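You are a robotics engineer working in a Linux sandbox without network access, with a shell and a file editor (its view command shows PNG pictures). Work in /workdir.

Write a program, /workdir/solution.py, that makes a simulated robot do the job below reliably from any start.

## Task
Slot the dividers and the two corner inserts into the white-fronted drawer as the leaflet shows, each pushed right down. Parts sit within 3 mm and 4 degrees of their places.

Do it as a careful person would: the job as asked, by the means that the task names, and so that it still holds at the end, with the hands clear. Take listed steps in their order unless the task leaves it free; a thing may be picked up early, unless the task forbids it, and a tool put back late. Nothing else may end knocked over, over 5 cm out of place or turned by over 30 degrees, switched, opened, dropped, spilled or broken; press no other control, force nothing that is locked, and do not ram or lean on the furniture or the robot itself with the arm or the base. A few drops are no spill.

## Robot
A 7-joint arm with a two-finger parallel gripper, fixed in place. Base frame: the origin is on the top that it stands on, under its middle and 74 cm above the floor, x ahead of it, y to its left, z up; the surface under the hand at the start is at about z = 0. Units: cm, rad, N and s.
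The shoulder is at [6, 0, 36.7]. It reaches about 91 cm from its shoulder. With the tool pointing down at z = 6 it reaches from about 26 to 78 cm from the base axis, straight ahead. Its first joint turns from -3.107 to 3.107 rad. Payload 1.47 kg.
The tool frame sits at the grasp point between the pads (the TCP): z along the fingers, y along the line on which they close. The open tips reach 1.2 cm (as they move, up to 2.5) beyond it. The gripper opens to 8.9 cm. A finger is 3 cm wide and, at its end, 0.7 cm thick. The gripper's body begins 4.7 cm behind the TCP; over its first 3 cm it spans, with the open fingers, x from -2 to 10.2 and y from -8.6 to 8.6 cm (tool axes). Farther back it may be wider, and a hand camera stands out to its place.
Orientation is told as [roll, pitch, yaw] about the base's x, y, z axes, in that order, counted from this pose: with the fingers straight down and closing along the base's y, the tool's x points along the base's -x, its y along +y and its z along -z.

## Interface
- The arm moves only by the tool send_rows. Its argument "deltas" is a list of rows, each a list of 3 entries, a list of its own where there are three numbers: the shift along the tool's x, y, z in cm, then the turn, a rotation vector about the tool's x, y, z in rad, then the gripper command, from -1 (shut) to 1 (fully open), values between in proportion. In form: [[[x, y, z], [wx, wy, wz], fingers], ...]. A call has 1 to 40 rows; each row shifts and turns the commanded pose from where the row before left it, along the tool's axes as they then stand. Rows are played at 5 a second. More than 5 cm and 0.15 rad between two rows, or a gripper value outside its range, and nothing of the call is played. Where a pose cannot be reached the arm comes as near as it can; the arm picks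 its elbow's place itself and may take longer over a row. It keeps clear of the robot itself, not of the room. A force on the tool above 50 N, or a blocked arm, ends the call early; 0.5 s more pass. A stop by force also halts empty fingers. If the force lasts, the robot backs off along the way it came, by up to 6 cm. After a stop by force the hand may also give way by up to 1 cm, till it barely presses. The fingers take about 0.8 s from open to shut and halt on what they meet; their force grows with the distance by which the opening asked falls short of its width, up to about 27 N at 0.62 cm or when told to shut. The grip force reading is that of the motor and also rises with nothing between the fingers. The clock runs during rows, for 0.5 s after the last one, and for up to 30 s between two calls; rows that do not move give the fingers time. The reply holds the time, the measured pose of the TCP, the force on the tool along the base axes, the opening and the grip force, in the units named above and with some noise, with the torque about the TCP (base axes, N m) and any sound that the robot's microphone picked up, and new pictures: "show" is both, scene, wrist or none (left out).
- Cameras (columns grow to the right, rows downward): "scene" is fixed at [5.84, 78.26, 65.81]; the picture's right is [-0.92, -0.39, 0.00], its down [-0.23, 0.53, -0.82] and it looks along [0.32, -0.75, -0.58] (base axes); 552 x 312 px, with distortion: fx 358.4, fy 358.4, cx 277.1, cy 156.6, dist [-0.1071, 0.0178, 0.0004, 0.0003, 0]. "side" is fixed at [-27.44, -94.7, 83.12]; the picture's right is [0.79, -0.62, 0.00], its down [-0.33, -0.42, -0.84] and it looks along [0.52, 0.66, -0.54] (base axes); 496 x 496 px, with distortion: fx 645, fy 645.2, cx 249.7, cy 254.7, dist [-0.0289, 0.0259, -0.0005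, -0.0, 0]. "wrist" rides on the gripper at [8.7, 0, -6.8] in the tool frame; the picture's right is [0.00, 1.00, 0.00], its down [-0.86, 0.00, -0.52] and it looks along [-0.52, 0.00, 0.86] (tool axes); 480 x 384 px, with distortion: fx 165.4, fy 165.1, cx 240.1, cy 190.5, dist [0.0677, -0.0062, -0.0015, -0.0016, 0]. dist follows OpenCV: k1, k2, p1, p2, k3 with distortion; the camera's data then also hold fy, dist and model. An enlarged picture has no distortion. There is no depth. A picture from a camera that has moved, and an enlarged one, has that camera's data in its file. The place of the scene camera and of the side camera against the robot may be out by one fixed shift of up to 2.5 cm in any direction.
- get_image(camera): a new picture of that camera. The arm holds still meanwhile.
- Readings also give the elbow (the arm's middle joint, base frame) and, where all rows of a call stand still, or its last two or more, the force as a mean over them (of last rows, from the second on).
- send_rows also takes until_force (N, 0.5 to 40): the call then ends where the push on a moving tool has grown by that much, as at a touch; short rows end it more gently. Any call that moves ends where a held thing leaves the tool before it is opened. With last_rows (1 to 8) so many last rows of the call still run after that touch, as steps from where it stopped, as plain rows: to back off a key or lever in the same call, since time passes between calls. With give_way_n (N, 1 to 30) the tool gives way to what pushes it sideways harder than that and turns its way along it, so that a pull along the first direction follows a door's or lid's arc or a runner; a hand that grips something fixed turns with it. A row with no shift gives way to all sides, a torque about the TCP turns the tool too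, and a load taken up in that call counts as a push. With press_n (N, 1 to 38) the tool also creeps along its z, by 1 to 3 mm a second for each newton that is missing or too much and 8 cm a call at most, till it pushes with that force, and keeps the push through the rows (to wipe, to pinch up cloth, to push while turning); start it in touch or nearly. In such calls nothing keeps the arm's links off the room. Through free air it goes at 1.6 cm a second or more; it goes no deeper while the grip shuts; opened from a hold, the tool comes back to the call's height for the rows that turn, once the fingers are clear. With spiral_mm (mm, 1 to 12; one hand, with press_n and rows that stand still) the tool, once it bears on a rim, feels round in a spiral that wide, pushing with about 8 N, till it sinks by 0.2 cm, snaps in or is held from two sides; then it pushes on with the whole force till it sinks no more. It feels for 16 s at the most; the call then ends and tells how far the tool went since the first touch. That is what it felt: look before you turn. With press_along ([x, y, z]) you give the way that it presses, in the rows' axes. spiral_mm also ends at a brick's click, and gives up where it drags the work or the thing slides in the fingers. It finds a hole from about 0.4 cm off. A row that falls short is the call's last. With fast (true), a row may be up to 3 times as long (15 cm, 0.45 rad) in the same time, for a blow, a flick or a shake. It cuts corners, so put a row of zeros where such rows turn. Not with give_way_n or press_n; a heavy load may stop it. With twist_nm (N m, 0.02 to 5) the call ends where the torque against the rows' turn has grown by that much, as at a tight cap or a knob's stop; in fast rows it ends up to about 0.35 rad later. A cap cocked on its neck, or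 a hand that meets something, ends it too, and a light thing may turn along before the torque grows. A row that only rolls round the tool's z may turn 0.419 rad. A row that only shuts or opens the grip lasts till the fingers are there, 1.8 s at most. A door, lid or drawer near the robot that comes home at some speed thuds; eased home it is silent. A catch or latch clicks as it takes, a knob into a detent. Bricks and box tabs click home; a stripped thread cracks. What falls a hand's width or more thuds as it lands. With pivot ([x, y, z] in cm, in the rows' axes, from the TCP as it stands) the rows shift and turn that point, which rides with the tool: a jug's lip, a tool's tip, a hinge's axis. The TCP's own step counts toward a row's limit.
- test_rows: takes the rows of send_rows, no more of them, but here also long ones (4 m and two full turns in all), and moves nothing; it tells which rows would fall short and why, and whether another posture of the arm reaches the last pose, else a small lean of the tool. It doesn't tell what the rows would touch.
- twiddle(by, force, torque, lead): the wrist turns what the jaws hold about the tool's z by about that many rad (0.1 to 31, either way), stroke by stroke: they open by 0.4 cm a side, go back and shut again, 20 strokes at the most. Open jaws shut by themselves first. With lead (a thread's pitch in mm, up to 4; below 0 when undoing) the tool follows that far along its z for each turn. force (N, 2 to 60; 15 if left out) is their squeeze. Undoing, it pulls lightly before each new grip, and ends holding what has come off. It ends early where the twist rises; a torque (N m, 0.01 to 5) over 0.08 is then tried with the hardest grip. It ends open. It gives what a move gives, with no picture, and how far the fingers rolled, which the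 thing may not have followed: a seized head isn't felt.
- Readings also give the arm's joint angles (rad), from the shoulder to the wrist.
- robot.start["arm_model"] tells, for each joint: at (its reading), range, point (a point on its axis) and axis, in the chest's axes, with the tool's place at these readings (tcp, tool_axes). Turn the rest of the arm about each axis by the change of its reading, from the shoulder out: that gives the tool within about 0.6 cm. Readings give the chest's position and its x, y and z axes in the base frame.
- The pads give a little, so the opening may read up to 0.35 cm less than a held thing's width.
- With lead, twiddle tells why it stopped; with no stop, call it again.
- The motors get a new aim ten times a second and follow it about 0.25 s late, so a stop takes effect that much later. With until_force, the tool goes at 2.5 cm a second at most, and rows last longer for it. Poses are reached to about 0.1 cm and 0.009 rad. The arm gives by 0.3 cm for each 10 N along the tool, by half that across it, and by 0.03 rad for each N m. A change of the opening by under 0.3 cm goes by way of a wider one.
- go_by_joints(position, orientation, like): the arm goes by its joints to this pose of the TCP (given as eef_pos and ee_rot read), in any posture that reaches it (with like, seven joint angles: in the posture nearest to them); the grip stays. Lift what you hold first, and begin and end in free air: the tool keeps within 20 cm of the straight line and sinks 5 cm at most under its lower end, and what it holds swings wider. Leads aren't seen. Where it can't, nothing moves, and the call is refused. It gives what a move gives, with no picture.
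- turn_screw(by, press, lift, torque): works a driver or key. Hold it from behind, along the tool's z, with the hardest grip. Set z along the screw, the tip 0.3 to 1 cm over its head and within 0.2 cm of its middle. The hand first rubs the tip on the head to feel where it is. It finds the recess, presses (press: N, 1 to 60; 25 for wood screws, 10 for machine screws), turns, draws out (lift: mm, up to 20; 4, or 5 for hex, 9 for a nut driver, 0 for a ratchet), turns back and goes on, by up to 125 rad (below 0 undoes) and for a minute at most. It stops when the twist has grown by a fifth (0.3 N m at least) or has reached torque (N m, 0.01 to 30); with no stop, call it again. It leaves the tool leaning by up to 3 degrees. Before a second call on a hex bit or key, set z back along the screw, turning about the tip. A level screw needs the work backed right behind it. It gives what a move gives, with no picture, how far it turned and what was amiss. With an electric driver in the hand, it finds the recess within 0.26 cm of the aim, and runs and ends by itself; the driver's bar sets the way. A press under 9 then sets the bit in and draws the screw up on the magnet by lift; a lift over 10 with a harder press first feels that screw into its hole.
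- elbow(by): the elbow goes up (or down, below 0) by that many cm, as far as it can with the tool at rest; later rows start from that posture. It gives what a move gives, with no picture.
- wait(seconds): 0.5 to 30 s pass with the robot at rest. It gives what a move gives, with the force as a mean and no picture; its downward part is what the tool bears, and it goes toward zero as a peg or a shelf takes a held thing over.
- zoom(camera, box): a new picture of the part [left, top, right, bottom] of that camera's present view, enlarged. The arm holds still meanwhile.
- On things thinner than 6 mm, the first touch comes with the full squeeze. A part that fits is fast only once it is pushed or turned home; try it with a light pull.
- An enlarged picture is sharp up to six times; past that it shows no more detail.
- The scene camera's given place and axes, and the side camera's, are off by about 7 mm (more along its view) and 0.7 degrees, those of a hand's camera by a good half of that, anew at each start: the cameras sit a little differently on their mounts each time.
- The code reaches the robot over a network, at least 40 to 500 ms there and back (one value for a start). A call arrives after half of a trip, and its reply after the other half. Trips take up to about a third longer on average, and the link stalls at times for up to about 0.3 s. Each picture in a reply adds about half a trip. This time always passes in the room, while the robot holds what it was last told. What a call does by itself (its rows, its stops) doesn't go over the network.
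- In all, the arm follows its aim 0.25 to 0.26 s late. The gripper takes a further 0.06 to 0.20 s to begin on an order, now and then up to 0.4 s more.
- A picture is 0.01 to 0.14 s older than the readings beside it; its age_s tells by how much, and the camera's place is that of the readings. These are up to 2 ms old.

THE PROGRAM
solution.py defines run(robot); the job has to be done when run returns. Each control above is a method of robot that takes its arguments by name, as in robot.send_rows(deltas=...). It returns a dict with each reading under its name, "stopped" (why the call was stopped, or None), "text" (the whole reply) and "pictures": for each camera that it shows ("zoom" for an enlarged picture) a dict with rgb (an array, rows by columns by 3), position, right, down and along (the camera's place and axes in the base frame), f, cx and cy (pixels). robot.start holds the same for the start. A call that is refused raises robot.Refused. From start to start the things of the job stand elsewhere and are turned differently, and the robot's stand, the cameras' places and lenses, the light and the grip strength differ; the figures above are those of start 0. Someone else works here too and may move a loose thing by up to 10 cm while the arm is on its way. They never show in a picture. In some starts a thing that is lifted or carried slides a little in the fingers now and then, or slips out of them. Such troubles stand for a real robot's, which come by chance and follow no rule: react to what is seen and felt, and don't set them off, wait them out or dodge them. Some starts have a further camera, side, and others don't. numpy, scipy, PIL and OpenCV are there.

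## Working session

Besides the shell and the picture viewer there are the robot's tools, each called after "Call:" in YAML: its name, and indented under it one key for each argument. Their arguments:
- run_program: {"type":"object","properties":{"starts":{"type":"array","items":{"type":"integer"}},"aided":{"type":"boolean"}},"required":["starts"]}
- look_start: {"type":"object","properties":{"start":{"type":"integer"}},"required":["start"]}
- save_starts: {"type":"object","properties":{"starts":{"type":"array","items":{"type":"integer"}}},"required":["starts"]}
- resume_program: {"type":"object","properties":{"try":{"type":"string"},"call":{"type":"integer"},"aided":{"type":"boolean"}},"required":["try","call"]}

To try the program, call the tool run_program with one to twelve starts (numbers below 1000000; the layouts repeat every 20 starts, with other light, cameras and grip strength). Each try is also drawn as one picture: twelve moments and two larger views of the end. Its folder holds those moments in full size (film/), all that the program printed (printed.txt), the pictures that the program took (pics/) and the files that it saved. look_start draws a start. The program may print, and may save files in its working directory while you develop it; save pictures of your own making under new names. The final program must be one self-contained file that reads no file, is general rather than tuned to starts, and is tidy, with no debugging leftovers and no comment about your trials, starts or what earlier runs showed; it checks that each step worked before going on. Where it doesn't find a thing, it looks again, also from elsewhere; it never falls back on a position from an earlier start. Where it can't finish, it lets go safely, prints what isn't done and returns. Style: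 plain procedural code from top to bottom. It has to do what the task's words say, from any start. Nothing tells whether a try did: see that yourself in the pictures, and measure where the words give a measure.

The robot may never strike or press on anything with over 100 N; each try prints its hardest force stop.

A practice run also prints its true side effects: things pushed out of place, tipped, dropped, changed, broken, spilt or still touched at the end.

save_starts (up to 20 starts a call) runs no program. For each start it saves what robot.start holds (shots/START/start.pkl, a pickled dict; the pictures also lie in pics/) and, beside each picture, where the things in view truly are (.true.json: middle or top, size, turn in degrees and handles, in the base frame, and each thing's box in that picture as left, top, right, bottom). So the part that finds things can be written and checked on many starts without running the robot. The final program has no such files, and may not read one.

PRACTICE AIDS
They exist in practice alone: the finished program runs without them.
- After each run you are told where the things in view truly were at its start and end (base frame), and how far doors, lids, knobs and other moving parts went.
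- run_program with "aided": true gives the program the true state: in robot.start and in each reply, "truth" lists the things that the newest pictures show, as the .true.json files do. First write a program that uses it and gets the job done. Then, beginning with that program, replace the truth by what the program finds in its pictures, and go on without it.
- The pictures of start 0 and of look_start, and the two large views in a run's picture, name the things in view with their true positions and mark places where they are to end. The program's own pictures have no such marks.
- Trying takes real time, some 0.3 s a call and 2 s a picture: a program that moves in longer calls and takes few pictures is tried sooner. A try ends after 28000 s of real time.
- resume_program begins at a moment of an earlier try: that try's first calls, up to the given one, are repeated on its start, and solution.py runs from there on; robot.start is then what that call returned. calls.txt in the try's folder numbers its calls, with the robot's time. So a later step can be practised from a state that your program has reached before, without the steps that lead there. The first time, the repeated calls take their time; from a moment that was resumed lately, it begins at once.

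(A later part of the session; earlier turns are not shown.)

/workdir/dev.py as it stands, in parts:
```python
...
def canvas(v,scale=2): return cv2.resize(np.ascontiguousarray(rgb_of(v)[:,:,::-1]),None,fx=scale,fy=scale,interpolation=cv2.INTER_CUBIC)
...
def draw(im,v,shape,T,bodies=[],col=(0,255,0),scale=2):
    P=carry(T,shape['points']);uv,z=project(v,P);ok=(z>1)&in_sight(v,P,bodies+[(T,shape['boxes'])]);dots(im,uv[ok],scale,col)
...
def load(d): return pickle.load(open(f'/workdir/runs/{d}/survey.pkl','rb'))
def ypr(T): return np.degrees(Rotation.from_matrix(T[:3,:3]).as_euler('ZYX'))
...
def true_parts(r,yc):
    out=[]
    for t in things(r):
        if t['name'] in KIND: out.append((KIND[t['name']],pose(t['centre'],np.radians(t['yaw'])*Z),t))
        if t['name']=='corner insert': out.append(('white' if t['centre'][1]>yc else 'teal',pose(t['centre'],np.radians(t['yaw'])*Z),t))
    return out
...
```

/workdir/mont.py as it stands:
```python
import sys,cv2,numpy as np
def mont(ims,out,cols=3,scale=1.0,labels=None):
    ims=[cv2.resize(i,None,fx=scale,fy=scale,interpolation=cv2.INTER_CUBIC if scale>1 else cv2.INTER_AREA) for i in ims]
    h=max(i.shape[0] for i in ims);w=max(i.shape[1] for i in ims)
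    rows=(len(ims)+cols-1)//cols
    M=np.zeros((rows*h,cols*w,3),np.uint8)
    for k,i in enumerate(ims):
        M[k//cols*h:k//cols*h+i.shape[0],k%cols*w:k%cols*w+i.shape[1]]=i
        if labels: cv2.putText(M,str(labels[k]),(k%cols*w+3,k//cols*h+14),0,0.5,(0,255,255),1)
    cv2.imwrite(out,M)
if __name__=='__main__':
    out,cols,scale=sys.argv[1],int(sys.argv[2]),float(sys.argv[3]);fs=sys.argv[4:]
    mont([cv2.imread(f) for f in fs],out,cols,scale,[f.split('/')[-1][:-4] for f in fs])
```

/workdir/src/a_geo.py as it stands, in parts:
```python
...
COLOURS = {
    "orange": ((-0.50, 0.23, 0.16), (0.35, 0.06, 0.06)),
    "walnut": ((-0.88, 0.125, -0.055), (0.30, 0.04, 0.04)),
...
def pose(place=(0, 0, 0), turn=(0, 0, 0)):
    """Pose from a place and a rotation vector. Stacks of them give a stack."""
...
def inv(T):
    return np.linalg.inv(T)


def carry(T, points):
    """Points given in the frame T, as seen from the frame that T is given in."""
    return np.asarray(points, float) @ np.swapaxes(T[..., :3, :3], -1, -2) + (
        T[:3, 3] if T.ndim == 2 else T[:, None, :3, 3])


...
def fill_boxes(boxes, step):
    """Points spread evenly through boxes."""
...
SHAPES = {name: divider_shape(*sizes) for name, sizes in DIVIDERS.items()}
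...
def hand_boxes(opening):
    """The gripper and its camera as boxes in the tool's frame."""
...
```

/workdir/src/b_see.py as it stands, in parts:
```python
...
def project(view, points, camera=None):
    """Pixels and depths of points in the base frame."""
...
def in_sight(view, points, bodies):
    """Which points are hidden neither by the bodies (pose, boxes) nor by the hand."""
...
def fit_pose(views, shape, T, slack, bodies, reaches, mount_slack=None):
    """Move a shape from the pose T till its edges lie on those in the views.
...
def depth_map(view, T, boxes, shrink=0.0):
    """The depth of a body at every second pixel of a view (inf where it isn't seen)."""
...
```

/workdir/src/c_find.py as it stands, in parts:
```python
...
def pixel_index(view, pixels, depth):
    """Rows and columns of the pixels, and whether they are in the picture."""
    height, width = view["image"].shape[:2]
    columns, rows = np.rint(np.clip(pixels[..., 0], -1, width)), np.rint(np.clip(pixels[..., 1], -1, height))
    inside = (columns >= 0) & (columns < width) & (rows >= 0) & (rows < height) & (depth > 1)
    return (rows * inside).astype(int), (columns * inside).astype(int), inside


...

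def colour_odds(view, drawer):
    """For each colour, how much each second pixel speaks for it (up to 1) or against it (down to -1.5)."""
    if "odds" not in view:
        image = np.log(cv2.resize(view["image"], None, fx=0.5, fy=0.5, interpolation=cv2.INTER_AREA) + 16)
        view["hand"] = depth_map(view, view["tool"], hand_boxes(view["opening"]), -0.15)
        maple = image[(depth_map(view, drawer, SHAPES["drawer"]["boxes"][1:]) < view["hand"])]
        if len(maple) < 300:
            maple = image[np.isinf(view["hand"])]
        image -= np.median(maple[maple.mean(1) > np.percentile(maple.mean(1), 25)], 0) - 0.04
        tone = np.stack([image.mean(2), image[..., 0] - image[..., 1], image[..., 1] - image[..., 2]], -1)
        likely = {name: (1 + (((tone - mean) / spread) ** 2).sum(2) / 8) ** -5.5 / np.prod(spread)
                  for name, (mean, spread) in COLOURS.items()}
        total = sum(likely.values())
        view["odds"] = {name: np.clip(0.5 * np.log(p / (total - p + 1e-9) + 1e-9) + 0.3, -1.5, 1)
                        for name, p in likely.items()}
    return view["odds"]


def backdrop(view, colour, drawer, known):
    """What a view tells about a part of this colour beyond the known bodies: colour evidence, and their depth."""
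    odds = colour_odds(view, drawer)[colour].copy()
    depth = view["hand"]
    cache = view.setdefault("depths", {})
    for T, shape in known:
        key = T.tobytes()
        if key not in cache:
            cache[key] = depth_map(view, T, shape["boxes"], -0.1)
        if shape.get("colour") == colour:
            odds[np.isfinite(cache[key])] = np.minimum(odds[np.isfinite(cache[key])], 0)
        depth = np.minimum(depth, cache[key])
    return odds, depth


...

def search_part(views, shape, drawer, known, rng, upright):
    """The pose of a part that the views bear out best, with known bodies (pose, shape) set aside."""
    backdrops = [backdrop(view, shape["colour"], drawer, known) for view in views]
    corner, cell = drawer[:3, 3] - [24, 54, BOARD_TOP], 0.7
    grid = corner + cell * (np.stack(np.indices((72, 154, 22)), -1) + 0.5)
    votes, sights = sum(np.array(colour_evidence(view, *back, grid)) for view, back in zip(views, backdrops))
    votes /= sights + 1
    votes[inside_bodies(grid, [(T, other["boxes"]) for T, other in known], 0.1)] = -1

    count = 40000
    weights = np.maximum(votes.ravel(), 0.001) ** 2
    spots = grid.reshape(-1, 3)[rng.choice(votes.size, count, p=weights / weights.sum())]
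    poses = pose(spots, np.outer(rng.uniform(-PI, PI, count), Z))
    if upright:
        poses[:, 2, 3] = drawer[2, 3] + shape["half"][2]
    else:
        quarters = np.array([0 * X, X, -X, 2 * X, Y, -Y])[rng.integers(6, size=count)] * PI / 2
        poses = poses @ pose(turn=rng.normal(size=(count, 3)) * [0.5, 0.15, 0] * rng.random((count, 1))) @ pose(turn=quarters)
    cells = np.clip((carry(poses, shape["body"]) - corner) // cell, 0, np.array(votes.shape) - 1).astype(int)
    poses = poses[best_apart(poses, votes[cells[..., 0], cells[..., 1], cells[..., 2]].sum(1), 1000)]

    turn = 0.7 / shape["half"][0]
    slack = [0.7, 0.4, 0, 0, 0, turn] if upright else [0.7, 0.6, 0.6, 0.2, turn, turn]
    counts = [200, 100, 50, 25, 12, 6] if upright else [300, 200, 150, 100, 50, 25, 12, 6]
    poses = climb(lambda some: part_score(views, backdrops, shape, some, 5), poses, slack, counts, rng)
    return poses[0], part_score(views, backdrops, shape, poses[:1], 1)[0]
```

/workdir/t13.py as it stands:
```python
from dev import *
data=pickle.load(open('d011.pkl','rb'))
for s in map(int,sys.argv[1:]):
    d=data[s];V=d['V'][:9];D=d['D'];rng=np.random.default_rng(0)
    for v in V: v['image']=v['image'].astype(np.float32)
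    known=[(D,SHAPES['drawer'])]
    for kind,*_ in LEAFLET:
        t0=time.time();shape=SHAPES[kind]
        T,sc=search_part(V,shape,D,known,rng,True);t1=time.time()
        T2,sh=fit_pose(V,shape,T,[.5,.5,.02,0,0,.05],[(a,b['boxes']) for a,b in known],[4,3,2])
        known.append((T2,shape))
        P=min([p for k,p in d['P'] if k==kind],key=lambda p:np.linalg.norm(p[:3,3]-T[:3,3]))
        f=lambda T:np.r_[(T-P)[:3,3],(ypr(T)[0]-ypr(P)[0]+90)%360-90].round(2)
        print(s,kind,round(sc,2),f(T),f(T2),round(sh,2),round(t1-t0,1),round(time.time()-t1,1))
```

View /workdir/v/a.png

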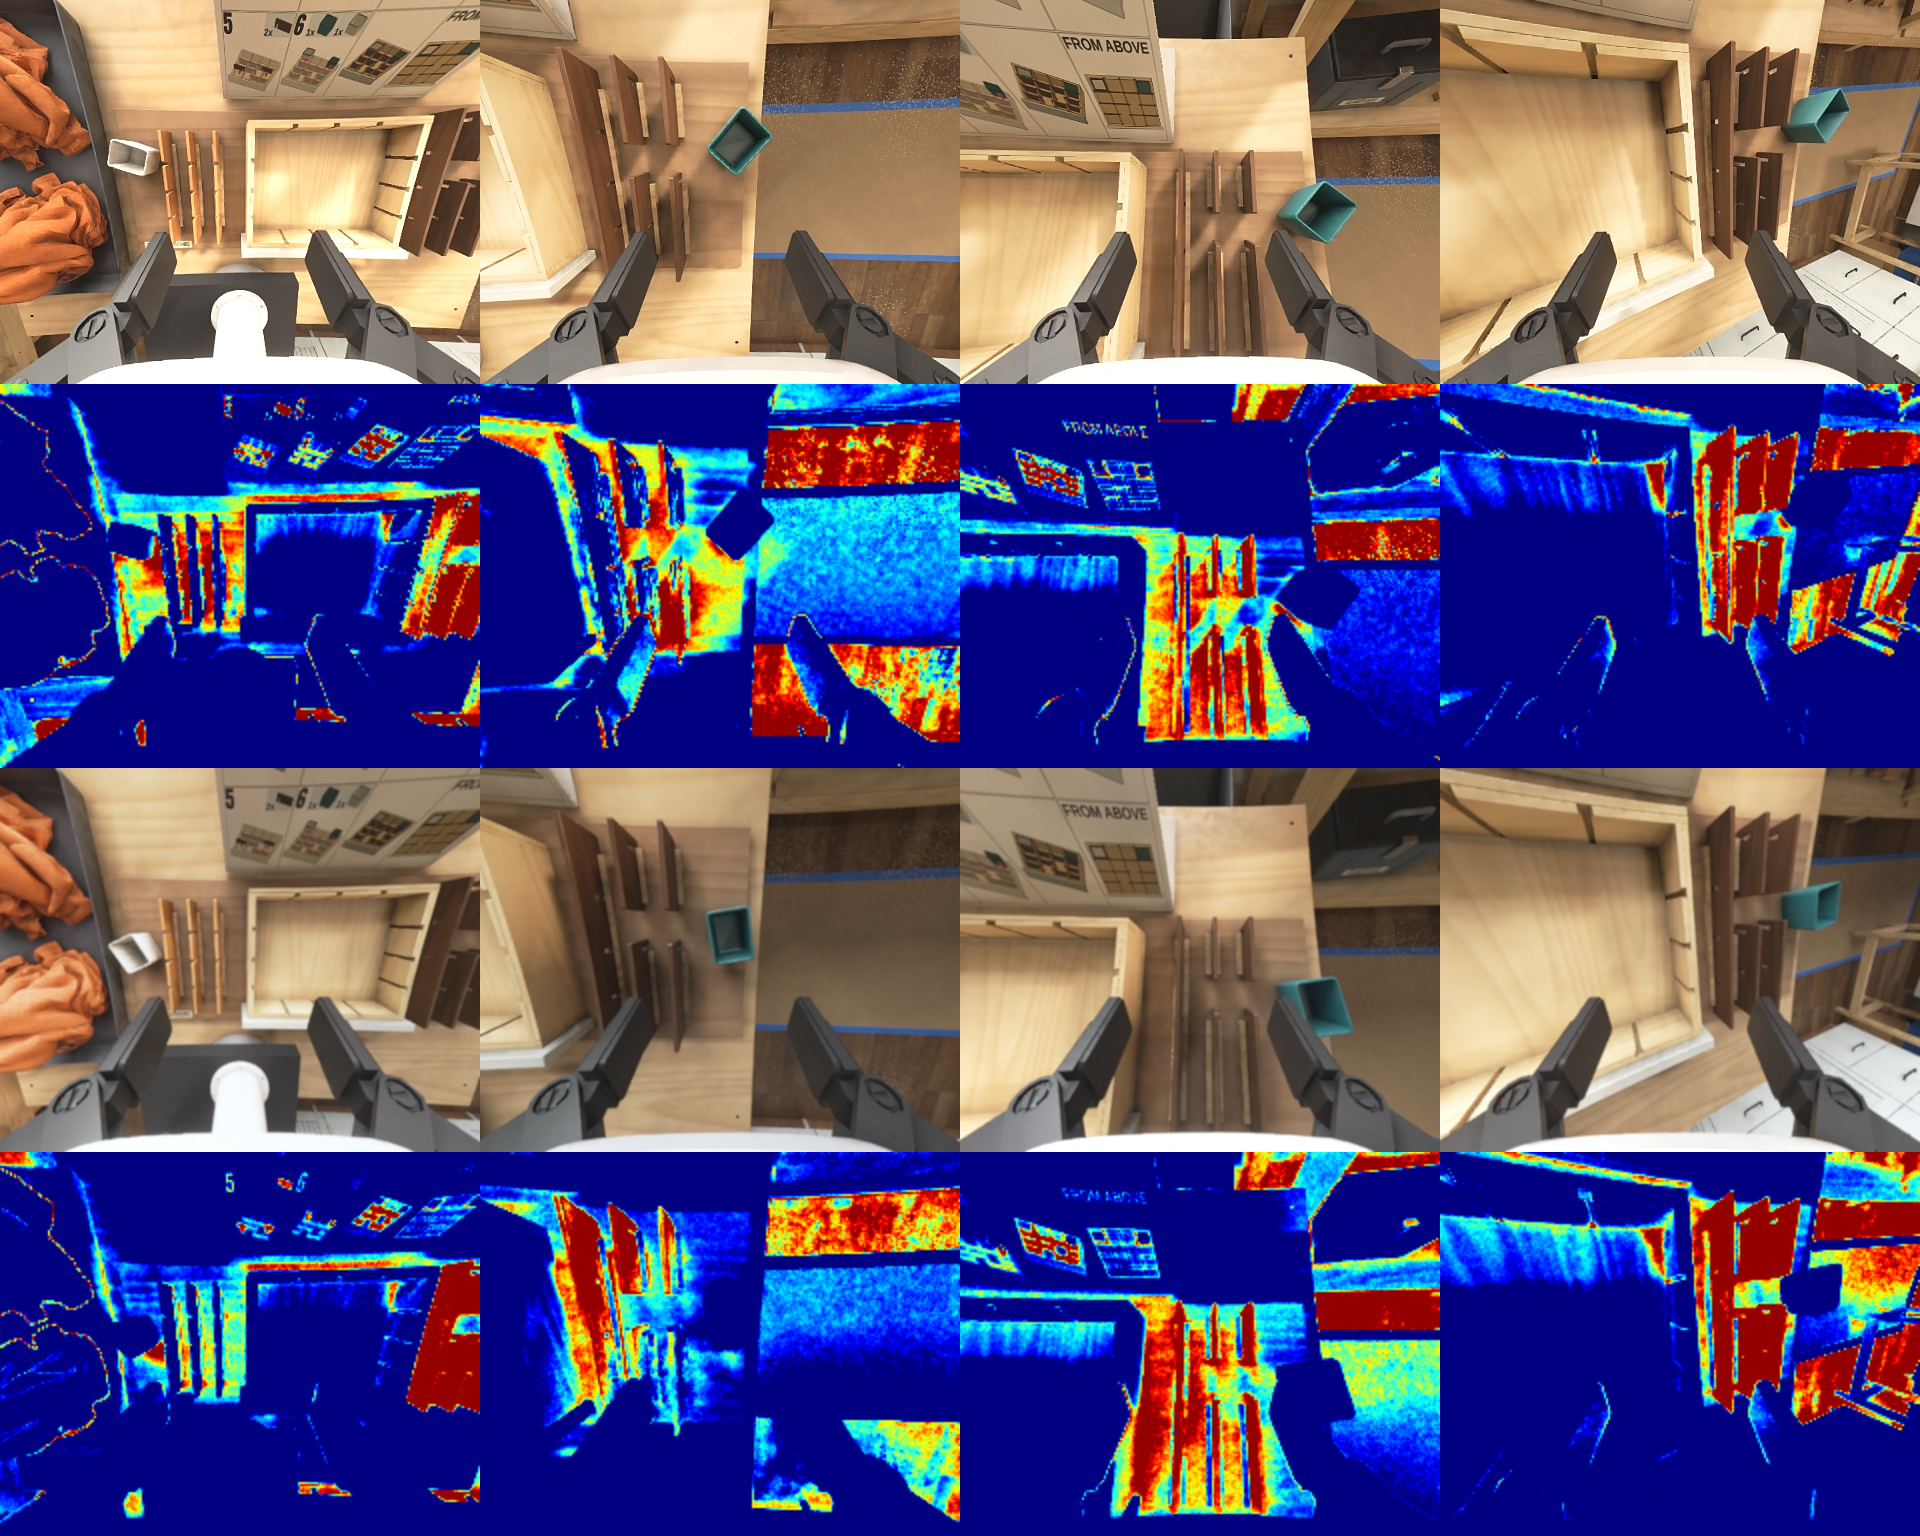

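```bash
cd /workdir && cat > t12.py <<'E'
from dev import *
data=pickle.load(open('d011.pkl','rb'));S={}
def half(v): return np.log(cv2.resize(v['image'].astype(np.float32),None,fx=.5,fy=.5,interpolation=cv2.INTER_AREA)+16)
def sample(v,D):
    pts=carry(D,fill_boxes([([-16,-43,0],[16,43,0])],1.0));px,dp=project(v,pts);r,c,ok=pixel_index(v,px,dp)
    ok&=in_sight(v,pts,[(D,SHAPES['drawer']['boxes'])])
    return half(v)[r//2,c//2],ok
for s,d in data.items():
    refs=[];D=d['D'];c0,ok0=sample(d['V'][0],D);ref0=np.median(c0[ok0],0)
    for v in d['V'][:9]:
        dm=[depth_map(v,v['tool'],hand_boxes(v['opening']),-0.15),depth_map(v,d['D'],SHAPES['drawer']['boxes'][1:]),depth_map(v,d['D'],SHAPES['drawer']['boxes'][:1]),depth_map(v,pose([33.5,d['D'][1,3],0]),np.array([[[-17,-44,0],[17,44,.9]]]))]+[depth_map(v,T,SHAPES[k]['boxes']) for k,T in d['P']]
        names=['hand','maple','front','board']+[SHAPES[k]['colour'] for k,T in d['P']]
        dm=np.array(dm);lab=np.where(np.isinf(dm.min(0)),-1,dm.argmin(0))
        im=half(v)
        # whole-scene matching with the overview
        pts=np.concatenate([carry(D,fill_boxes([([-22,-46,0],[22,46,0])],1.0))])
        a=[];
        for w in(v,d['V'][0]):
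            px,dp=project(w,pts);r,c,ok=pixel_index(w,px,dp);a.append((half(w)[r//2,c//2],ok&in_sight(w,pts,[])))
        ok=a[0][1]&a[1][1];diff=(a[0][0]-a[1][0])[ok];gain=np.median(diff,0)
        ref=ref0+gain.mean();refs.append(gain)
        c=im-ref;f=np.stack([c.mean(2),c[...,0]-c[...,1],c[...,1]-c[...,2]],-1)
        for i,n in enumerate(names):
            m=cv2.erode((lab==i).astype(np.uint8),np.ones((2,2),np.uint8))>0
            S.setdefault(n,{}).setdefault(s,[]).append(f[m])
    print(s,ref0,np.array([(r.mean(),r[0]-r[1],r[1]-r[2]) for r in refs],float).T.round(2).tolist())
for n in S:
    if n in('hand','front'):continue
    print(n)
    for s in S[n]:
        a=np.concatenate(S[n][s]);print('  ',s,len(a),np.percentile(a,[5,50,95],axis=0).T.astype(float).round(2).tolist())
E
python3 t12.py
```

```text
0 [4.851 4.603 4.339] [[0.0, 0.12, 0.04, 0.07, 0.08, 0.06, 0.15, -0.03, -0.03], [0.0, -0.0, -0.0, -0.0, -0.01, -0.0, -0.01, 0.0, -0.01], [0.0, -0.0, 0.0, -0.0, -0.01, -0.0, -0.0, -0.01, -0.01]]
5 [5.101 4.8   4.463] [[0.0, -0.03, -0.06, -0.09, -0.01, -0.01, -0.09, -0.04, -0.07], [0.0, 0.03, 0.01, 0.02, 0.01, 0.01, 0.02, 0.01, 0.01], [0.0, -0.02, -0.0, 0.02, 0.0, -0.0, 0.0, -0.01, -0.0]]
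9 [4.951 4.731 4.419] [[0.0, -0.01, -0.03, 0.05, 0.01, 0.04, -0.09, 0.13, -0.07], [0.0, 0.0, 0.0, 0.01, 0.0, 0.0, 0.0, -0.0, 0.0], [0.0, 0.01, 0.0, 0.01, 0.0, 0.0, 0.0, 0.0, 0.0]]
10 [4.967 4.71  4.449] [[0.0, -0.04, 0.07, 0.05, -0.05, 0.03, -0.09, 0.02, 0.06], [0.0, -0.0, 0.0, 0.0, -0.0, -0.0, 0.01, -0.0, -0.0], [0.0, 0.0, 0.0, 0.0, 0.0, -0.0, 0.01, 0.0, 0.0]]
14 [4.894 4.696 4.467] [[0.0, 0.08, -0.11, 0.0, 0.05, 0.04, 0.04, -0.06, -0.1], [0.0, -0.01, -0.01, -0.01, -0.01, -0.01, -0.01, 0.0, 0.0], [0.0, -0.01, -0.01, -0.0, -0.01, -0.0, -0.0, -0.01, -0.01]]
15 [5.002 4.734 4.416] [[0.0, -0.05, -0.1, -0.1, -0.07, -0.06, -0.09, 0.04, -0.02], [0.0, -0.0, 0.0, 0.0, 0.0, 0.0, 0.0, -0.01, 0.0], [0.0, -0.0, 0.01, 0.0, 0.0, 0.0, 0.01, -0.01, -0.02]]
17 [4.877 4.637 4.456] [[0.0, 0.15, 0.02, 0.06, 0.05, 0.07, -0.06, -0.05, -0.03], [0.0, -0.02, -0.01, -0.01, -0.01, -0.01, -0.01, -0.0, -0.0], [0.0, -0.0, -0.0, 0.0, 0.0, -0.01, 0.01, 0.0, 0.0]]
18 [4.696 4.44  4.174] [[0.0, 0.14, -0.02, 0.17, 0.17, -0.01, 0.03, 0.06, 0.06], [0.0, -0.03, -0.0, -0.01, -0.01, -0.0, 0.0, -0.01, -0.01], [0.0, 0.01, 0.0, 0.01, 0.01, -0.0, 0.01, -0.01, -0.0]]
maple
   0 79210 [[0.08, 0.55, 0.69], [-0.14, -0.1, -0.02], [-0.1, -0.05, 0.06]]
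   5 98103 [[0.05, 0.56, 0.77], [-0.26, -0.13, -0.01], [-0.17, -0.01, 0.12]]
   9 96623 [[0.06, 0.57, 0.69], [-0.16, -0.12, -0.03], [-0.15, -0.09, 0.02]]
   10 101855 [[-0.15, 0.45, 0.67], [-0.18, -0.1, 0.0], [-0.07, 0.01, 0.14]]
   14 81027 [[0.08, 0.54, 0.69], [-0.12, -0.08, -0.0], [-0.04, -0.0, 0.11]]
   15 73441 [[-0.03, 0.59, 0.75], [-0.17, -0.12, -0.02], [-0.11, -0.05, 0.06]]
   17 100975 [[0.04, 0.54, 0.68], [-0.13, -0.09, -0.02], [-0.03, 0.01, 0.12]]
   18 77135 [[0.04, 0.55, 0.74], [-0.15, -0.09, -0.02], [-0.05, -0.01, 0.1]]
board
   0 24560 [[-0.29, 0.06, 0.34], [-0.07, -0.04, -0.02], [-0.12, -0.08, -0.05]]
   5 24533 [[-0.25, 0.11, 0.41], [-0.07, -0.03, 0.03], [-0.07, -0.03, 0.05]]
   9 20508 [[-0.37, 0.11, 0.4], [-0.07, -0.04, -0.0], [-0.13, -0.1, -0.05]]
   10 23877 [[-0.37, 0.01, 0.36], [-0.08, -0.03, 0.0], [-0.08, -0.02, 0.02]]
   14 25547 [[-0.24, 0.07, 0.36], [-0.05, -0.03, 0.0], [-0.07, -0.04, 0.01]]
   15 24221 [[-0.35, 0.13, 0.43], [-0.07, -0.05, -0.02], [-0.12, -0.08, -0.04]]
   17 21603 [[-0.23, 0.1, 0.42], [-0.07, -0.04, -0.01], [-0.05, -0.02, 0.02]]
   18 24493 [[-0.27, 0.12, 0.5], [-0.07, -0.04, -0.02], [-0.09, -0.04, 0.01]]
orange
   0 6171 [[-0.29, 0.01, 0.47], [-0.01, 0.1, 0.14], [-0.03, 0.08, 0.14]]
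   5 6944 [[-0.34, 0.02, 0.44], [-0.03, 0.14, 0.21], [-0.0, 0.19, 0.26]]
   9 9848 [[-0.32, 0.02, 0.33], [-0.0, 0.12, 0.16], [-0.05, 0.1, 0.14]]
   10 7428 [[-0.35, -0.04, 0.42], [-0.02, 0.16, 0.2], [0.02, 0.2, 0.27]]
   14 6821 [[-0.29, -0.01, 0.41], [-0.01, 0.12, 0.16], [0.01, 0.13, 0.23]]
   15 5682 [[-0.31, 0.01, 0.51], [-0.03, 0.11, 0.14], [-0.03, 0.08, 0.18]]
   17 7697 [[-0.26, -0.04, 0.36], [-0.01, 0.12, 0.16], [0.02, 0.15, 0.2]]
   18 6462 [[-0.34, -0.03, 0.53], [-0.05, 0.1, 0.15], [-0.03, 0.11, 0.2]]
walnut
   0 12054 [[-0.69, -0.47, 0.06], [-0.05, 0.01, 0.06], [-0.15, -0.1, -0.03]]
   5 13667 [[-0.62, -0.34, 0.16], [-0.04, 0.02, 0.09], [-0.1, -0.04, 0.05]]
   9 11779 [[-0.76, -0.52, 0.12], [-0.07, 0.01, 0.06], [-0.19, -0.13, -0.07]]
   10 14215 [[-0.72, -0.5, -0.15], [-0.06, 0.02, 0.07], [-0.1, -0.04, 0.02]]
   14 12426 [[-0.64, -0.44, 0.1], [-0.04, 0.03, 0.07], [-0.1, -0.05, 0.01]]
   15 15888 [[-0.68, -0.47, 0.18], [-0.07, 0.01, 0.05], [-0.16, -0.1, -0.04]]
   17 13616 [[-0.6, -0.42, 0.02], [-0.05, 0.01, 0.06], [-0.07, -0.03, 0.04]]
   18 12047 [[-0.61, -0.41, 0.08], [-0.05, 0.02, 0.06], [-0.11, -0.05, 0.01]]
white
   0 1987 [[-0.25, 0.29, 0.76], [-0.22, -0.19, -0.08], [-0.27, -0.22, -0.12]]
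   5 1932 [[-0.09, 0.35, 0.84], [-0.29, -0.19, -0.04], [-0.29, -0.18, -0.05]]
   9 3230 [[0.23, 0.58, 0.74], [-0.23, -0.19, -0.11], [-0.33, -0.24, -0.18]]
   10 1965 [[0.1, 0.73, 0.85], [-0.27, -0.23, -0.08], [-0.26, -0.22, -0.08]]
   14 1498 [[-0.18, 0.25, 0.69], [-0.21, -0.18, -0.08], [-0.22, -0.19, -0.11]]
   15 1309 [[-0.27, 0.39, 0.78], [-0.27, -0.22, -0.16], [-0.35, -0.27, -0.18]]
   17 1887 [[0.13, 0.46, 0.73], [-0.22, -0.18, -0.07], [-0.21, -0.18, -0.07]]
   18 1463 [[-0.17, 0.27, 0.83], [-0.24, -0.2, -0.08], [-0.25, -0.2, -0.11]]
teal
   0 2227 [[-0.86, -0.34, 0.2], [-0.8, -0.59, -0.28], [-0.37, -0.29, -0.18]]
   5 2016 [[-0.91, -0.26, 0.39], [-0.83, -0.61, -0.28], [-0.32, -0.27, -0.13]]
   9 1763 [[-0.92, -0.39, 0.15], [-0.76, -0.56, -0.24], [-0.4, -0.31, -0.21]]
   10 1722 [[-0.95, -0.4, 0.06], [-0.86, -0.69, -0.36], [-0.31, -0.28, -0.22]]
   14 2095 [[-0.81, -0.26, 0.18], [-0.76, -0.61, -0.25], [-0.3, -0.25, -0.16]]
   15 2468 [[-0.75, -0.28, 0.27], [-0.77, -0.63, -0.3], [-0.34, -0.28, -0.19]]
   17 1781 [[-0.74, -0.29, 0.12], [-0.79, -0.64, -0.26], [-0.28, -0.24, -0.14]]
   18 1813 [[-0.71, -0.15, 0.2], [-0.86, -0.7, -0.32], [-0.3, -0.27, -0.19]]
```

```bash
cd /workdir && python3 - <<'E'
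s=open('t12.py').read()
s=s.replace("c0,ok0=sample(d['V'][0],D);ref0=np.median(c0[ok0],0)","v=d['V'][0];ref0=np.median(half(v)[depth_map(v,D,SHAPES['drawer']['boxes'][1:])<depth_map(v,v['tool'],hand_boxes(v['opening']),-.15)],0)").replace("ref=ref0+gain.mean()","ref=ref0").replace("    print(s,ref0","    0 and print(s,ref0")
s+='''
for n in S:
    a=np.concatenate([np.concatenate(S[n][s]) for s in S[n]]);m=np.median(a,0)
    keep=np.ones(len(a),bool)
    for _ in range(4):
        C=np.cov(a[keep].T);m=a[keep].mean(0);keep=(((a-m)@np.linalg.inv(C))*(a-m)).sum(1)<9
    sd=np.sqrt(np.diag(C));print(n,m,sd,(C/np.outer(sd,sd))[[0,0,1],[1,2,2]])
'''
open('t12.py','w').write(s)
E
python3 t12.py | grep -A60 '^board'
```

```text
board
   0 24560 [[-0.78, -0.43, -0.09], [0.03, 0.06, 0.08], [-0.07, -0.04, 0.0]]
   5 24533 [[-0.86, -0.49, -0.18], [0.07, 0.1, 0.17], [-0.06, -0.03, 0.06]]
   9 20508 [[-0.94, -0.46, -0.14], [0.05, 0.08, 0.12], [-0.05, -0.01, 0.03]]
   10 23877 [[-0.8, -0.4, -0.05], [0.02, 0.07, 0.1], [-0.09, -0.03, 0.01]]
   14 25547 [[-0.83, -0.51, -0.16], [0.02, 0.05, 0.08], [-0.07, -0.04, 0.01]]
   15 24221 [[-1.03, -0.51, -0.23], [0.05, 0.08, 0.11], [-0.06, -0.02, 0.02]]
   17 21603 [[-0.74, -0.39, -0.09], [0.02, 0.05, 0.08], [-0.06, -0.03, 0.01]]
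   18 24493 [[-0.8, -0.38, 0.02], [0.02, 0.05, 0.08], [-0.07, -0.02, 0.03]]
orange
   0 6171 [[-0.81, -0.51, -0.08], [0.09, 0.2, 0.24], [0.02, 0.12, 0.19]]
   5 6944 [[-0.96, -0.59, -0.18], [0.1, 0.28, 0.35], [0.0, 0.2, 0.26]]
   9 9848 [[-0.93, -0.57, -0.22], [0.12, 0.24, 0.28], [0.04, 0.18, 0.23]]
   10 7428 [[-0.81, -0.48, -0.03], [0.08, 0.26, 0.3], [0.01, 0.19, 0.26]]
   14 6821 [[-0.84, -0.55, -0.2], [0.07, 0.2, 0.24], [0.01, 0.12, 0.23]]
   15 5682 [[-0.95, -0.62, -0.09], [0.09, 0.23, 0.27], [0.03, 0.14, 0.24]]
   17 7697 [[-0.84, -0.61, -0.21], [0.07, 0.2, 0.24], [0.01, 0.13, 0.19]]
   18 6462 [[-0.9, -0.58, 0.03], [0.05, 0.19, 0.25], [-0.01, 0.13, 0.22]]
walnut
   0 12054 [[-1.17, -0.94, -0.41], [0.05, 0.11, 0.16], [-0.1, -0.06, 0.01]]
   5 13667 [[-1.22, -0.94, -0.44], [0.1, 0.16, 0.23], [-0.1, -0.03, 0.05]]
   9 11779 [[-1.3, -1.06, -0.43], [0.05, 0.13, 0.18], [-0.1, -0.05, 0.02]]
   10 14215 [[-1.2, -0.94, -0.55], [0.04, 0.12, 0.17], [-0.11, -0.05, 0.01]]
   14 12426 [[-1.17, -0.95, -0.44], [0.04, 0.11, 0.15], [-0.1, -0.05, 0.01]]
   15 15888 [[-1.34, -1.15, -0.49], [0.06, 0.13, 0.18], [-0.1, -0.04, 0.01]]
   17 13616 [[-1.08, -0.89, -0.44], [0.04, 0.1, 0.15], [-0.08, -0.04, 0.03]]
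   18 12047 [[-1.1, -0.86, -0.36], [0.04, 0.11, 0.16], [-0.09, -0.03, 0.03]]
white
   0 1987 [[-0.81, -0.23, 0.24], [-0.12, -0.09, 0.02], [-0.22, -0.18, -0.07]]
   5 1932 [[-0.69, -0.26, 0.23], [-0.15, -0.05, 0.1], [-0.28, -0.17, -0.05]]
   9 3230 [[-0.36, -0.01, 0.23], [-0.11, -0.07, 0.01], [-0.24, -0.16, -0.09]]
   10 1965 [[-0.34, 0.28, 0.46], [-0.17, -0.13, 0.02], [-0.27, -0.23, -0.09]]
   14 1498 [[-0.82, -0.35, 0.1], [-0.13, -0.1, 0.0], [-0.23, -0.19, -0.11]]
   15 1309 [[-0.89, -0.22, 0.17], [-0.14, -0.1, -0.04], [-0.29, -0.22, -0.13]]
   17 1887 [[-0.43, -0.11, 0.16], [-0.13, -0.1, 0.01], [-0.22, -0.19, -0.09]]
   18 1463 [[-0.68, -0.26, 0.31], [-0.15, -0.1, 0.01], [-0.23, -0.18, -0.09]]
teal
   0 2227 [[-1.34, -0.81, -0.28], [-0.7, -0.49, -0.18], [-0.32, -0.25, -0.13]]
   5 2016 [[-1.53, -0.87, -0.26], [-0.69, -0.47, -0.15], [-0.31, -0.27, -0.12]]
   9 1763 [[-1.49, -0.94, -0.4], [-0.64, -0.44, -0.12], [-0.32, -0.23, -0.13]]
   10 1722 [[-1.35, -0.82, -0.35], [-0.76, -0.59, -0.26], [-0.32, -0.29, -0.23]]
   14 2095 [[-1.4, -0.84, -0.42], [-0.69, -0.54, -0.17], [-0.3, -0.25, -0.16]]
   15 2468 [[-1.43, -0.96, -0.4], [-0.65, -0.5, -0.18], [-0.28, -0.22, -0.13]]
   17 1781 [[-1.24, -0.75, -0.34], [-0.71, -0.56, -0.18], [-0.3, -0.26, -0.15]]
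   18 1813 [[-1.25, -0.64, -0.27], [-0.76, -0.61, -0.22], [-0.28, -0.25, -0.17]]
hand [-0.284 -0.117 -0.234] [0.58  0.049 0.067] [-0.335 -0.099  0.852]
maple [-0.012 -0.002 -0.002] [0.176 0.036 0.033] [-0.84  -0.572  0.796]
front [ 0.227 -0.134 -0.222] [0.1   0.019 0.025] [-0.531 -0.169  0.637]
board [-0.434  0.064 -0.029] [0.214 0.023 0.022] [-0.112  0.096  0.492]
orange [-0.551  0.211  0.149] [0.213 0.059 0.066] [-0.317  0.056  0.819]
walnut [-0.948  0.121 -0.042] [0.213 0.035 0.037] [-0.265  0.133  0.664]
white [-0.102 -0.089 -0.187] [0.287 0.036 0.042] [-0.435 -0.452  0.892]
teal [-0.847 -0.497 -0.246] [0.317 0.157 0.041] [-0.094 -0.029  0.608]
```

```bash
cd /workdir && python3 - <<'E'
s=open('src/a_geo.py').read()
a=s.index('    "orange": ((');b=s.index('    "other"')
s=s[:a]+'''    "orange": ((-0.50, 0.225, 0.16), (0.33, 0.055, 0.06)),
    "walnut": ((-0.88, 0.13, -0.045), (0.28, 0.038, 0.04)),
    "white": ((-0.10, -0.10, -0.19), (0.40, 0.055, 0.05)),
    "teal": ((-0.80, -0.50, -0.25), (0.45, 0.18, 0.07)),
    "board": ((-0.45, 0.068, -0.03), (0.25, 0.032, 0.032)),
    "maple": ((-0.10, 0.01, 0.01), (0.28, 0.05, 0.05)),
'''+s[b:]
open('src/a_geo.py','w').write(s)
s=open('src/c_find.py').read()
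a=s.index('def colour_odds');b=s.index('        tone = np.stack')
s=s[:a]+'''def log_colours(view):
    """The logarithm of the colour at every second pixel, and the depth of the hand there."""
    image = cv2.resize(view["image"], None, fx=0.5, fy=0.5, interpolation=cv2.INTER_AREA)
    return np.log(image + 16), depth_map(view, view["tool"], hand_boxes(view["opening"]), -0.15)


def maple_colour(view, drawer):
    image, hand = log_colours(view)
    return np.median(image[depth_map(view, drawer, SHAPES["drawer"]["boxes"][1:]) < hand], 0)


def colour_odds(view, maple):
    """For each colour, how much every second pixel speaks for it (up to 1) or against it (down to -1.5)."""
    if "odds" not in view:
        image, view["hand"] = log_colours(view)
        image -= maple
'''+s[b:]
s=s.replace("def backdrop(view, colour, drawer, known)","def backdrop(view, colour, maple, known)").replace("colour_odds(view, drawer)[colour]","colour_odds(view, maple)[colour]")
s=s.replace("def search_part(views, shape, drawer, known, rng, upright):","def search_part(job, views, shape, known, upright):")
s=s.replace('''    backdrops = [backdrop(view, shape["colour"], drawer, known) for view in views]''','''    drawer, rng = job["drawer"], job["rng"]
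    backdrops = [backdrop(view, shape["colour"], job["maple"], known) for view in views]''')
open('src/c_find.py','w').write(s)
s=open('t13.py').read()
s=s.replace("    known=[(D","    job=dict(drawer=D,rng=rng,maple=maple_colour(V[0],D))\n    known=[(D").replace("search_part(V,shape,D,known,rng,True)","search_part(job,V,shape,known,True)")
open('t13.py','w').write(s)
E
export OMP_NUM_THREADS=1 OPENBLAS_NUM_THREADS=1; (python3 t13.py 5 9 10 14 > o1.txt &  python3 t13.py 15 17 18 0 > o2.txt; wait); cat o1.txt o2.txt | awk '{printf "%s %s %s; ", $1,$2,$3; if (NR%10==0) print ""}'
python3 - <<'E'
import pickle
d=pickle.load(open('/workdir/d011.pkl','rb'))
for s in (9,14,17,18):
    prev=None
    for i,v in enumerate(d[s]['V']):
        odd=[(t['name'][:6],t['centre'],t['yaw'],t['tilt']) for t in v['truth'] if t.get('tilt',0)>3]
        if odd: print(s,i,v['time'],v['tool'][:3,3].round(),odd if odd!=prev else '"');prev=odd
E
```

```text
5 lengthwise 0.94; 5 lengthwise 0.91; 5 lengthwise 0.84; 5 long 0.76; 5 medium 1.02; 5 medium 0.9; 5 short 0.99; 5 short 0.87; 5 teal 1.11; 5 white 0.79; 
9 lengthwise 0.96; 9 lengthwise 0.98; 9 lengthwise 0.99; 9 long 0.93; 9 medium 0.99; 9 medium 0.91; 9 short 0.99; 9 short 0.92; 9 teal 1.13; 9 white 0.76; 
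10 lengthwise 0.91; 10 lengthwise 0.87; 10 lengthwise 0.84; 10 long 0.81; 10 medium 0.81; 10 medium 0.61; 10 short 0.88; 10 short 0.83; 10 teal 1.17; 10 white 1.02; 
14 lengthwise 0.82; 14 lengthwise 0.75; 14 lengthwise 0.71; 14 long 0.87; 14 medium 0.9; 14 medium 0.78; 14 short 0.89; 14 short 0.81; 14 teal 1.15; 14 white 1.19; 
15 lengthwise 0.88; 15 lengthwise 0.81; 15 lengthwise 0.67; 15 long 1.02; 15 medium 1.07; 15 medium 0.97; 15 short 1.07; 15 short 0.97; 15 teal 1.25; 15 white 1.1; 
17 lengthwise 0.88; 17 lengthwise 0.86; 17 lengthwise 0.83; 17 long 0.78; 17 medium 0.81; 17 medium 0.64; 17 short 0.8; 17 short 0.62; 17 teal 1.23; 17 white 1.04; 
18 lengthwise 0.83; 18 lengthwise 0.81; 18 lengthwise 0.73; 18 long 0.83; 18 medium 0.82; 18 medium 0.69; 18 short 0.91; 18 short 0.75; 18 teal 1.21; 18 white 1.15; 
0 lengthwise 0.89; 0 lengthwise 0.83; 0 lengthwise 0.81; 0 long 0.88; 0 medium 0.93; 0 medium 0.82; 0 short 0.92; 0 short 0.86; 0 teal 1.16; 0 white 1.11; 
9 16 108.3 [ 33. -32.  19.] [('medium', [30.6, -20.1, 2.2], -14.0, 90)]
9 17 110.8 [ 37. -21.  19.] "
9 18 113.4 [ 31. -21.  19.] "
9 19 116.0 [32. -8. 19.] "
9 20 119.8 [ 29. -31.  15.] "
9 21 133.6 [28. -3. 15.] "
9 22 154.5 [34.  1. 19.] "
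9 23 159.0 [ 43. -26.  15.] "
9 24 172.7 [ 32. -33.  19.] [('medium', [30.6, -20.1, 2.2], -14.0, 90), ('short ', [56.3, -22.7, 0.3], 169.0, 90)]
9 25 175.2 [ 37. -21.  19.] "
9 26 177.9 [ 31. -21.  19.] "
9 27 180.4 [32. -9. 19.] "
9 28 184.6 [ 43. -31.  15.] "
9 29 198.0 [34. -9. 15.] "
9 30 219.1 [34.  1. 18.] "
9 31 223.0 [ 36. -37.  16.] "
9 32 236.5 [44. -9. 17.] "
9 33 256.7 [45. 16. 16.] "
9 34 264.4 [44. 14. 16.] "
9 35 265.4 [44. 14. 16.] "
14 17 167.8 [ 36. -30.  18.] [('long c', [33.8, -26.6, 3.4], 2.0, 29)]
14 18 171.1 [ 37. -29.  19.] "
14 19 174.1 [ 31. -29.  19.] "
14 20 176.8 [ 32. -17.  19.] "
14 21 180.4 [ 29. -35.  15.] "
14 22 186.6 [ 28. -36.  16.] "
14 23 192.0 [ 36. -36.  16.] "
14 24 197.1 [ 39. -36.  16.] "
14 25 202.6 [ 40. -36.  16.] "
14 26 213.0 [42. 30. 16.] "
14 27 223.6 [ 34. -16.  19.] "
14 28 226.4 [34. -0. 19.] "
17 20 193.0 [ 34. -13.  19.] [('long c', [40.3, -17.2, 8.2], 90.0, 12)]
17 21 197.9 [ 29. -41.  15.] "
17 22 213.8 [34. -8. 15.] "
17 23 240.1 [ 28. -46.  15.] [('long c', [40.3, -17.1, 8.2], 90.0, 12)]
17 24 255.6 [ 28. -18.  15.] "
17 25 279.3 [ 34. -13.  19.] [('long c', [40.4, -17.0, 8.2], 90.0, 12)]
17 26 284.3 [ 43. -41.  15.] [('long c', [42.2, -20.3, 7.8], 91.0, 90)]
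17 27 300.4 [28. -1. 15.] "
17 28 325.8 [ 43. -46.  16.] "
17 29 341.4 [ 34. -24.  15.] "
17 30 361.4 [ 34. -25.  15.] "
17 31 393.7 [ 34. -13.  19.] "
17 32 398.5 [ 38. -53.  16.] "
17 33 415.2 [ 44. -24.  16.] "
17 34 448.0 [ 34. -13.  19.] "
17 35 452.8 [38. 27. 16.] "
17 36 473.1 [32.  4. 19.] [('long c', [42.2, -20.3, 7.8], 91.0, 90), ('corner', [39.7, 24.3, 4.5], -6.0, 13)]
17 37 476.1 [37. 16. 19.] "
17 38 479.5 [31. 16. 19.] "
17 39 482.7 [32. 28. 19.] "
17 40 487.6 [ 35. -21.  19.] "
17 41 490.8 [34. -5. 19.] "
18 17 174.1 [ 36. -30.  18.] [('long c', [33.7, -27.1, 3.5], 2.0, 43)]
18 18 177.5 [ 37. -29.  19.] "
18 19 180.6 [ 31. -29.  19.] "
18 20 183.6 [ 32. -17.  19.] "
18 21 187.2 [ 29. -35.  16.] "
18 22 194.5 [ 29. -36.  16.] "
18 23 200.8 [ 37. -36.  16.] "
18 24 207.1 [ 40. -36.  16.] "
18 25 213.0 [ 40. -36.  16.] "
18 26 224.4 [38. 31. 16.] "
18 27 235.1 [ 34. -16.  19.] "
18 28 238.1 [35. -0. 19.] "
```

```bash
cd /workdir && cat > t15.py <<'E'
from dev import *
data=pickle.load(open('d011.pkl','rb'));ims=[]
cases=[(9,16,'medium',[30.6,-20.1,2.2]),(9,24,'short',[56.3,-22.7,.3]),(14,17,'long',[33.8,-26.6,3.4]),(18,17,'long',[33.7,-27.1,3.5]),(17,36,'white',[39.7,24.3,4.5])]
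for s,i,kind,c in cases:
    d=data[s];V=d['V'][i:i+4];D=d['D']
    for v in V+d['V'][:1]: v['image']=v['image'].astype(np.float32)
    tp={}
    for v in V:
        for k,T,t in true_parts(dict(truth=v['truth']),D[1,3]):
            if t['tilt']<3: tp[tuple(t['centre'])]=(T,SHAPES[k])
    known=[(D,SHAPES['drawer'])]+list(tp.values())
    if i==24: known.append((prev,SHAPES['medium']))
    for seed in range(3):
        job=dict(drawer=D,rng=np.random.default_rng(seed),maple=maple_colour(d['V'][0],D));t0=time.time();shape=SHAPES[kind]
        T,sc=search_part(job,V,shape,known,False)
        T2,sh=fit_pose(V,shape,T,[.5,.5,.5,.1,.05,.05],[(a,b['boxes']) for a,b in known],[4,3,2])
        print(s,kind,round(sc,2),(T[:3,3]-c).round(2),(T2[:3,3]-c).round(2),ypr(T2).round(1),round(sh,2),round(time.time()-t0,1))
    prev=T2
    for v in V[:3]:
        im=canvas(v,2);draw(im,v,shape,T2,[(a,b['boxes']) for a,b in known]);u=project(v,T2[:3,3])[0]*2;x0=int(np.clip(u[0]-200,0,560));y0=int(np.clip(u[1]-200,0,368));ims.append(im[y0:y0+400,x0:x0+400])
mont(ims,'v/a.png',5,1)
E
python3 t15.py
```

```text
9 medium 0.36 [-18.93 -31.33   5.77] [-20.95 -26.05   4.49] [150.2  31.4  74.1] 0.73 4.7
9 medium 0.37 [-18.15 -29.49   6.57] [-18.17 -29.24   6.55] [ 23.  -31.5  77.2] 0.64 2.1
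9 medium 0.36 [-18.93 -32.69   5.67] [-18.97 -32.54   5.87] [ 64.8 -16.9  63.4] 0.51 2.1
9 short 0.39 [-30.21   3.76   1.65] [-30.52   3.87   1.84] [165.5   3.4  90.3] 0.43 4.1
9 short 0.4 [-29.39   3.61   1.96] [-29.32   3.55   1.95] [-14.1  -0.7 -89.9] 0.55 1.8
9 short 0.4 [-29.65   3.68   1.2 ] [-29.34   3.56   1.91] [-14.1  -0.7 -89.5] 0.55 1.7
14 long 0.69 [-0.15  1.88 -0.07] [-0.08  2.04 -0.08] [-177.5    0.   168.6] 0.6 5.8
14 long 0.76 [ 0.13  0.05 -0.12] [-0.03  0.12  0.06] [-177.6    0.    29.2] 0.83 3.5
14 long 0.73 [-0.64  0.1  -0.49] [-0.03  0.12  0.05] [  2.4  -0.  -29.2] 0.83 3.8
18 long 0.59 [ 0.26 -0.03  0.56] [ 0.06 -0.11 -0.18] [-179.7    0.6   53.3] 0.57 6.0
18 long 0.6 [-0.65 -0.03 -0.32] [-0.59  0.09 -0.49] [-177.1    0.2   48.3] 0.43 3.8
18 long 0.62 [-0.02 -0.16  0.35] [ 0.09 -0.17  0.08] [  1.9  -1.  129. ] 0.41 3.7
17 white 1.06 [0.15 0.18 0.48] [0.15 0.03 0.09] [ -5.5  -2.1 -13.1] 0.54 4.3
17 white 1.15 [ 0.17  0.32 -0.21] [0.08 0.17 0.04] [ -5.9  -0.3 -11.3] 0.51 1.9
17 white 1.06 [ 0.26  0.57 -0.39] [0.08 0.17 0.04] [ -5.9  -0.3 -11.2] 0.51 1.8
```

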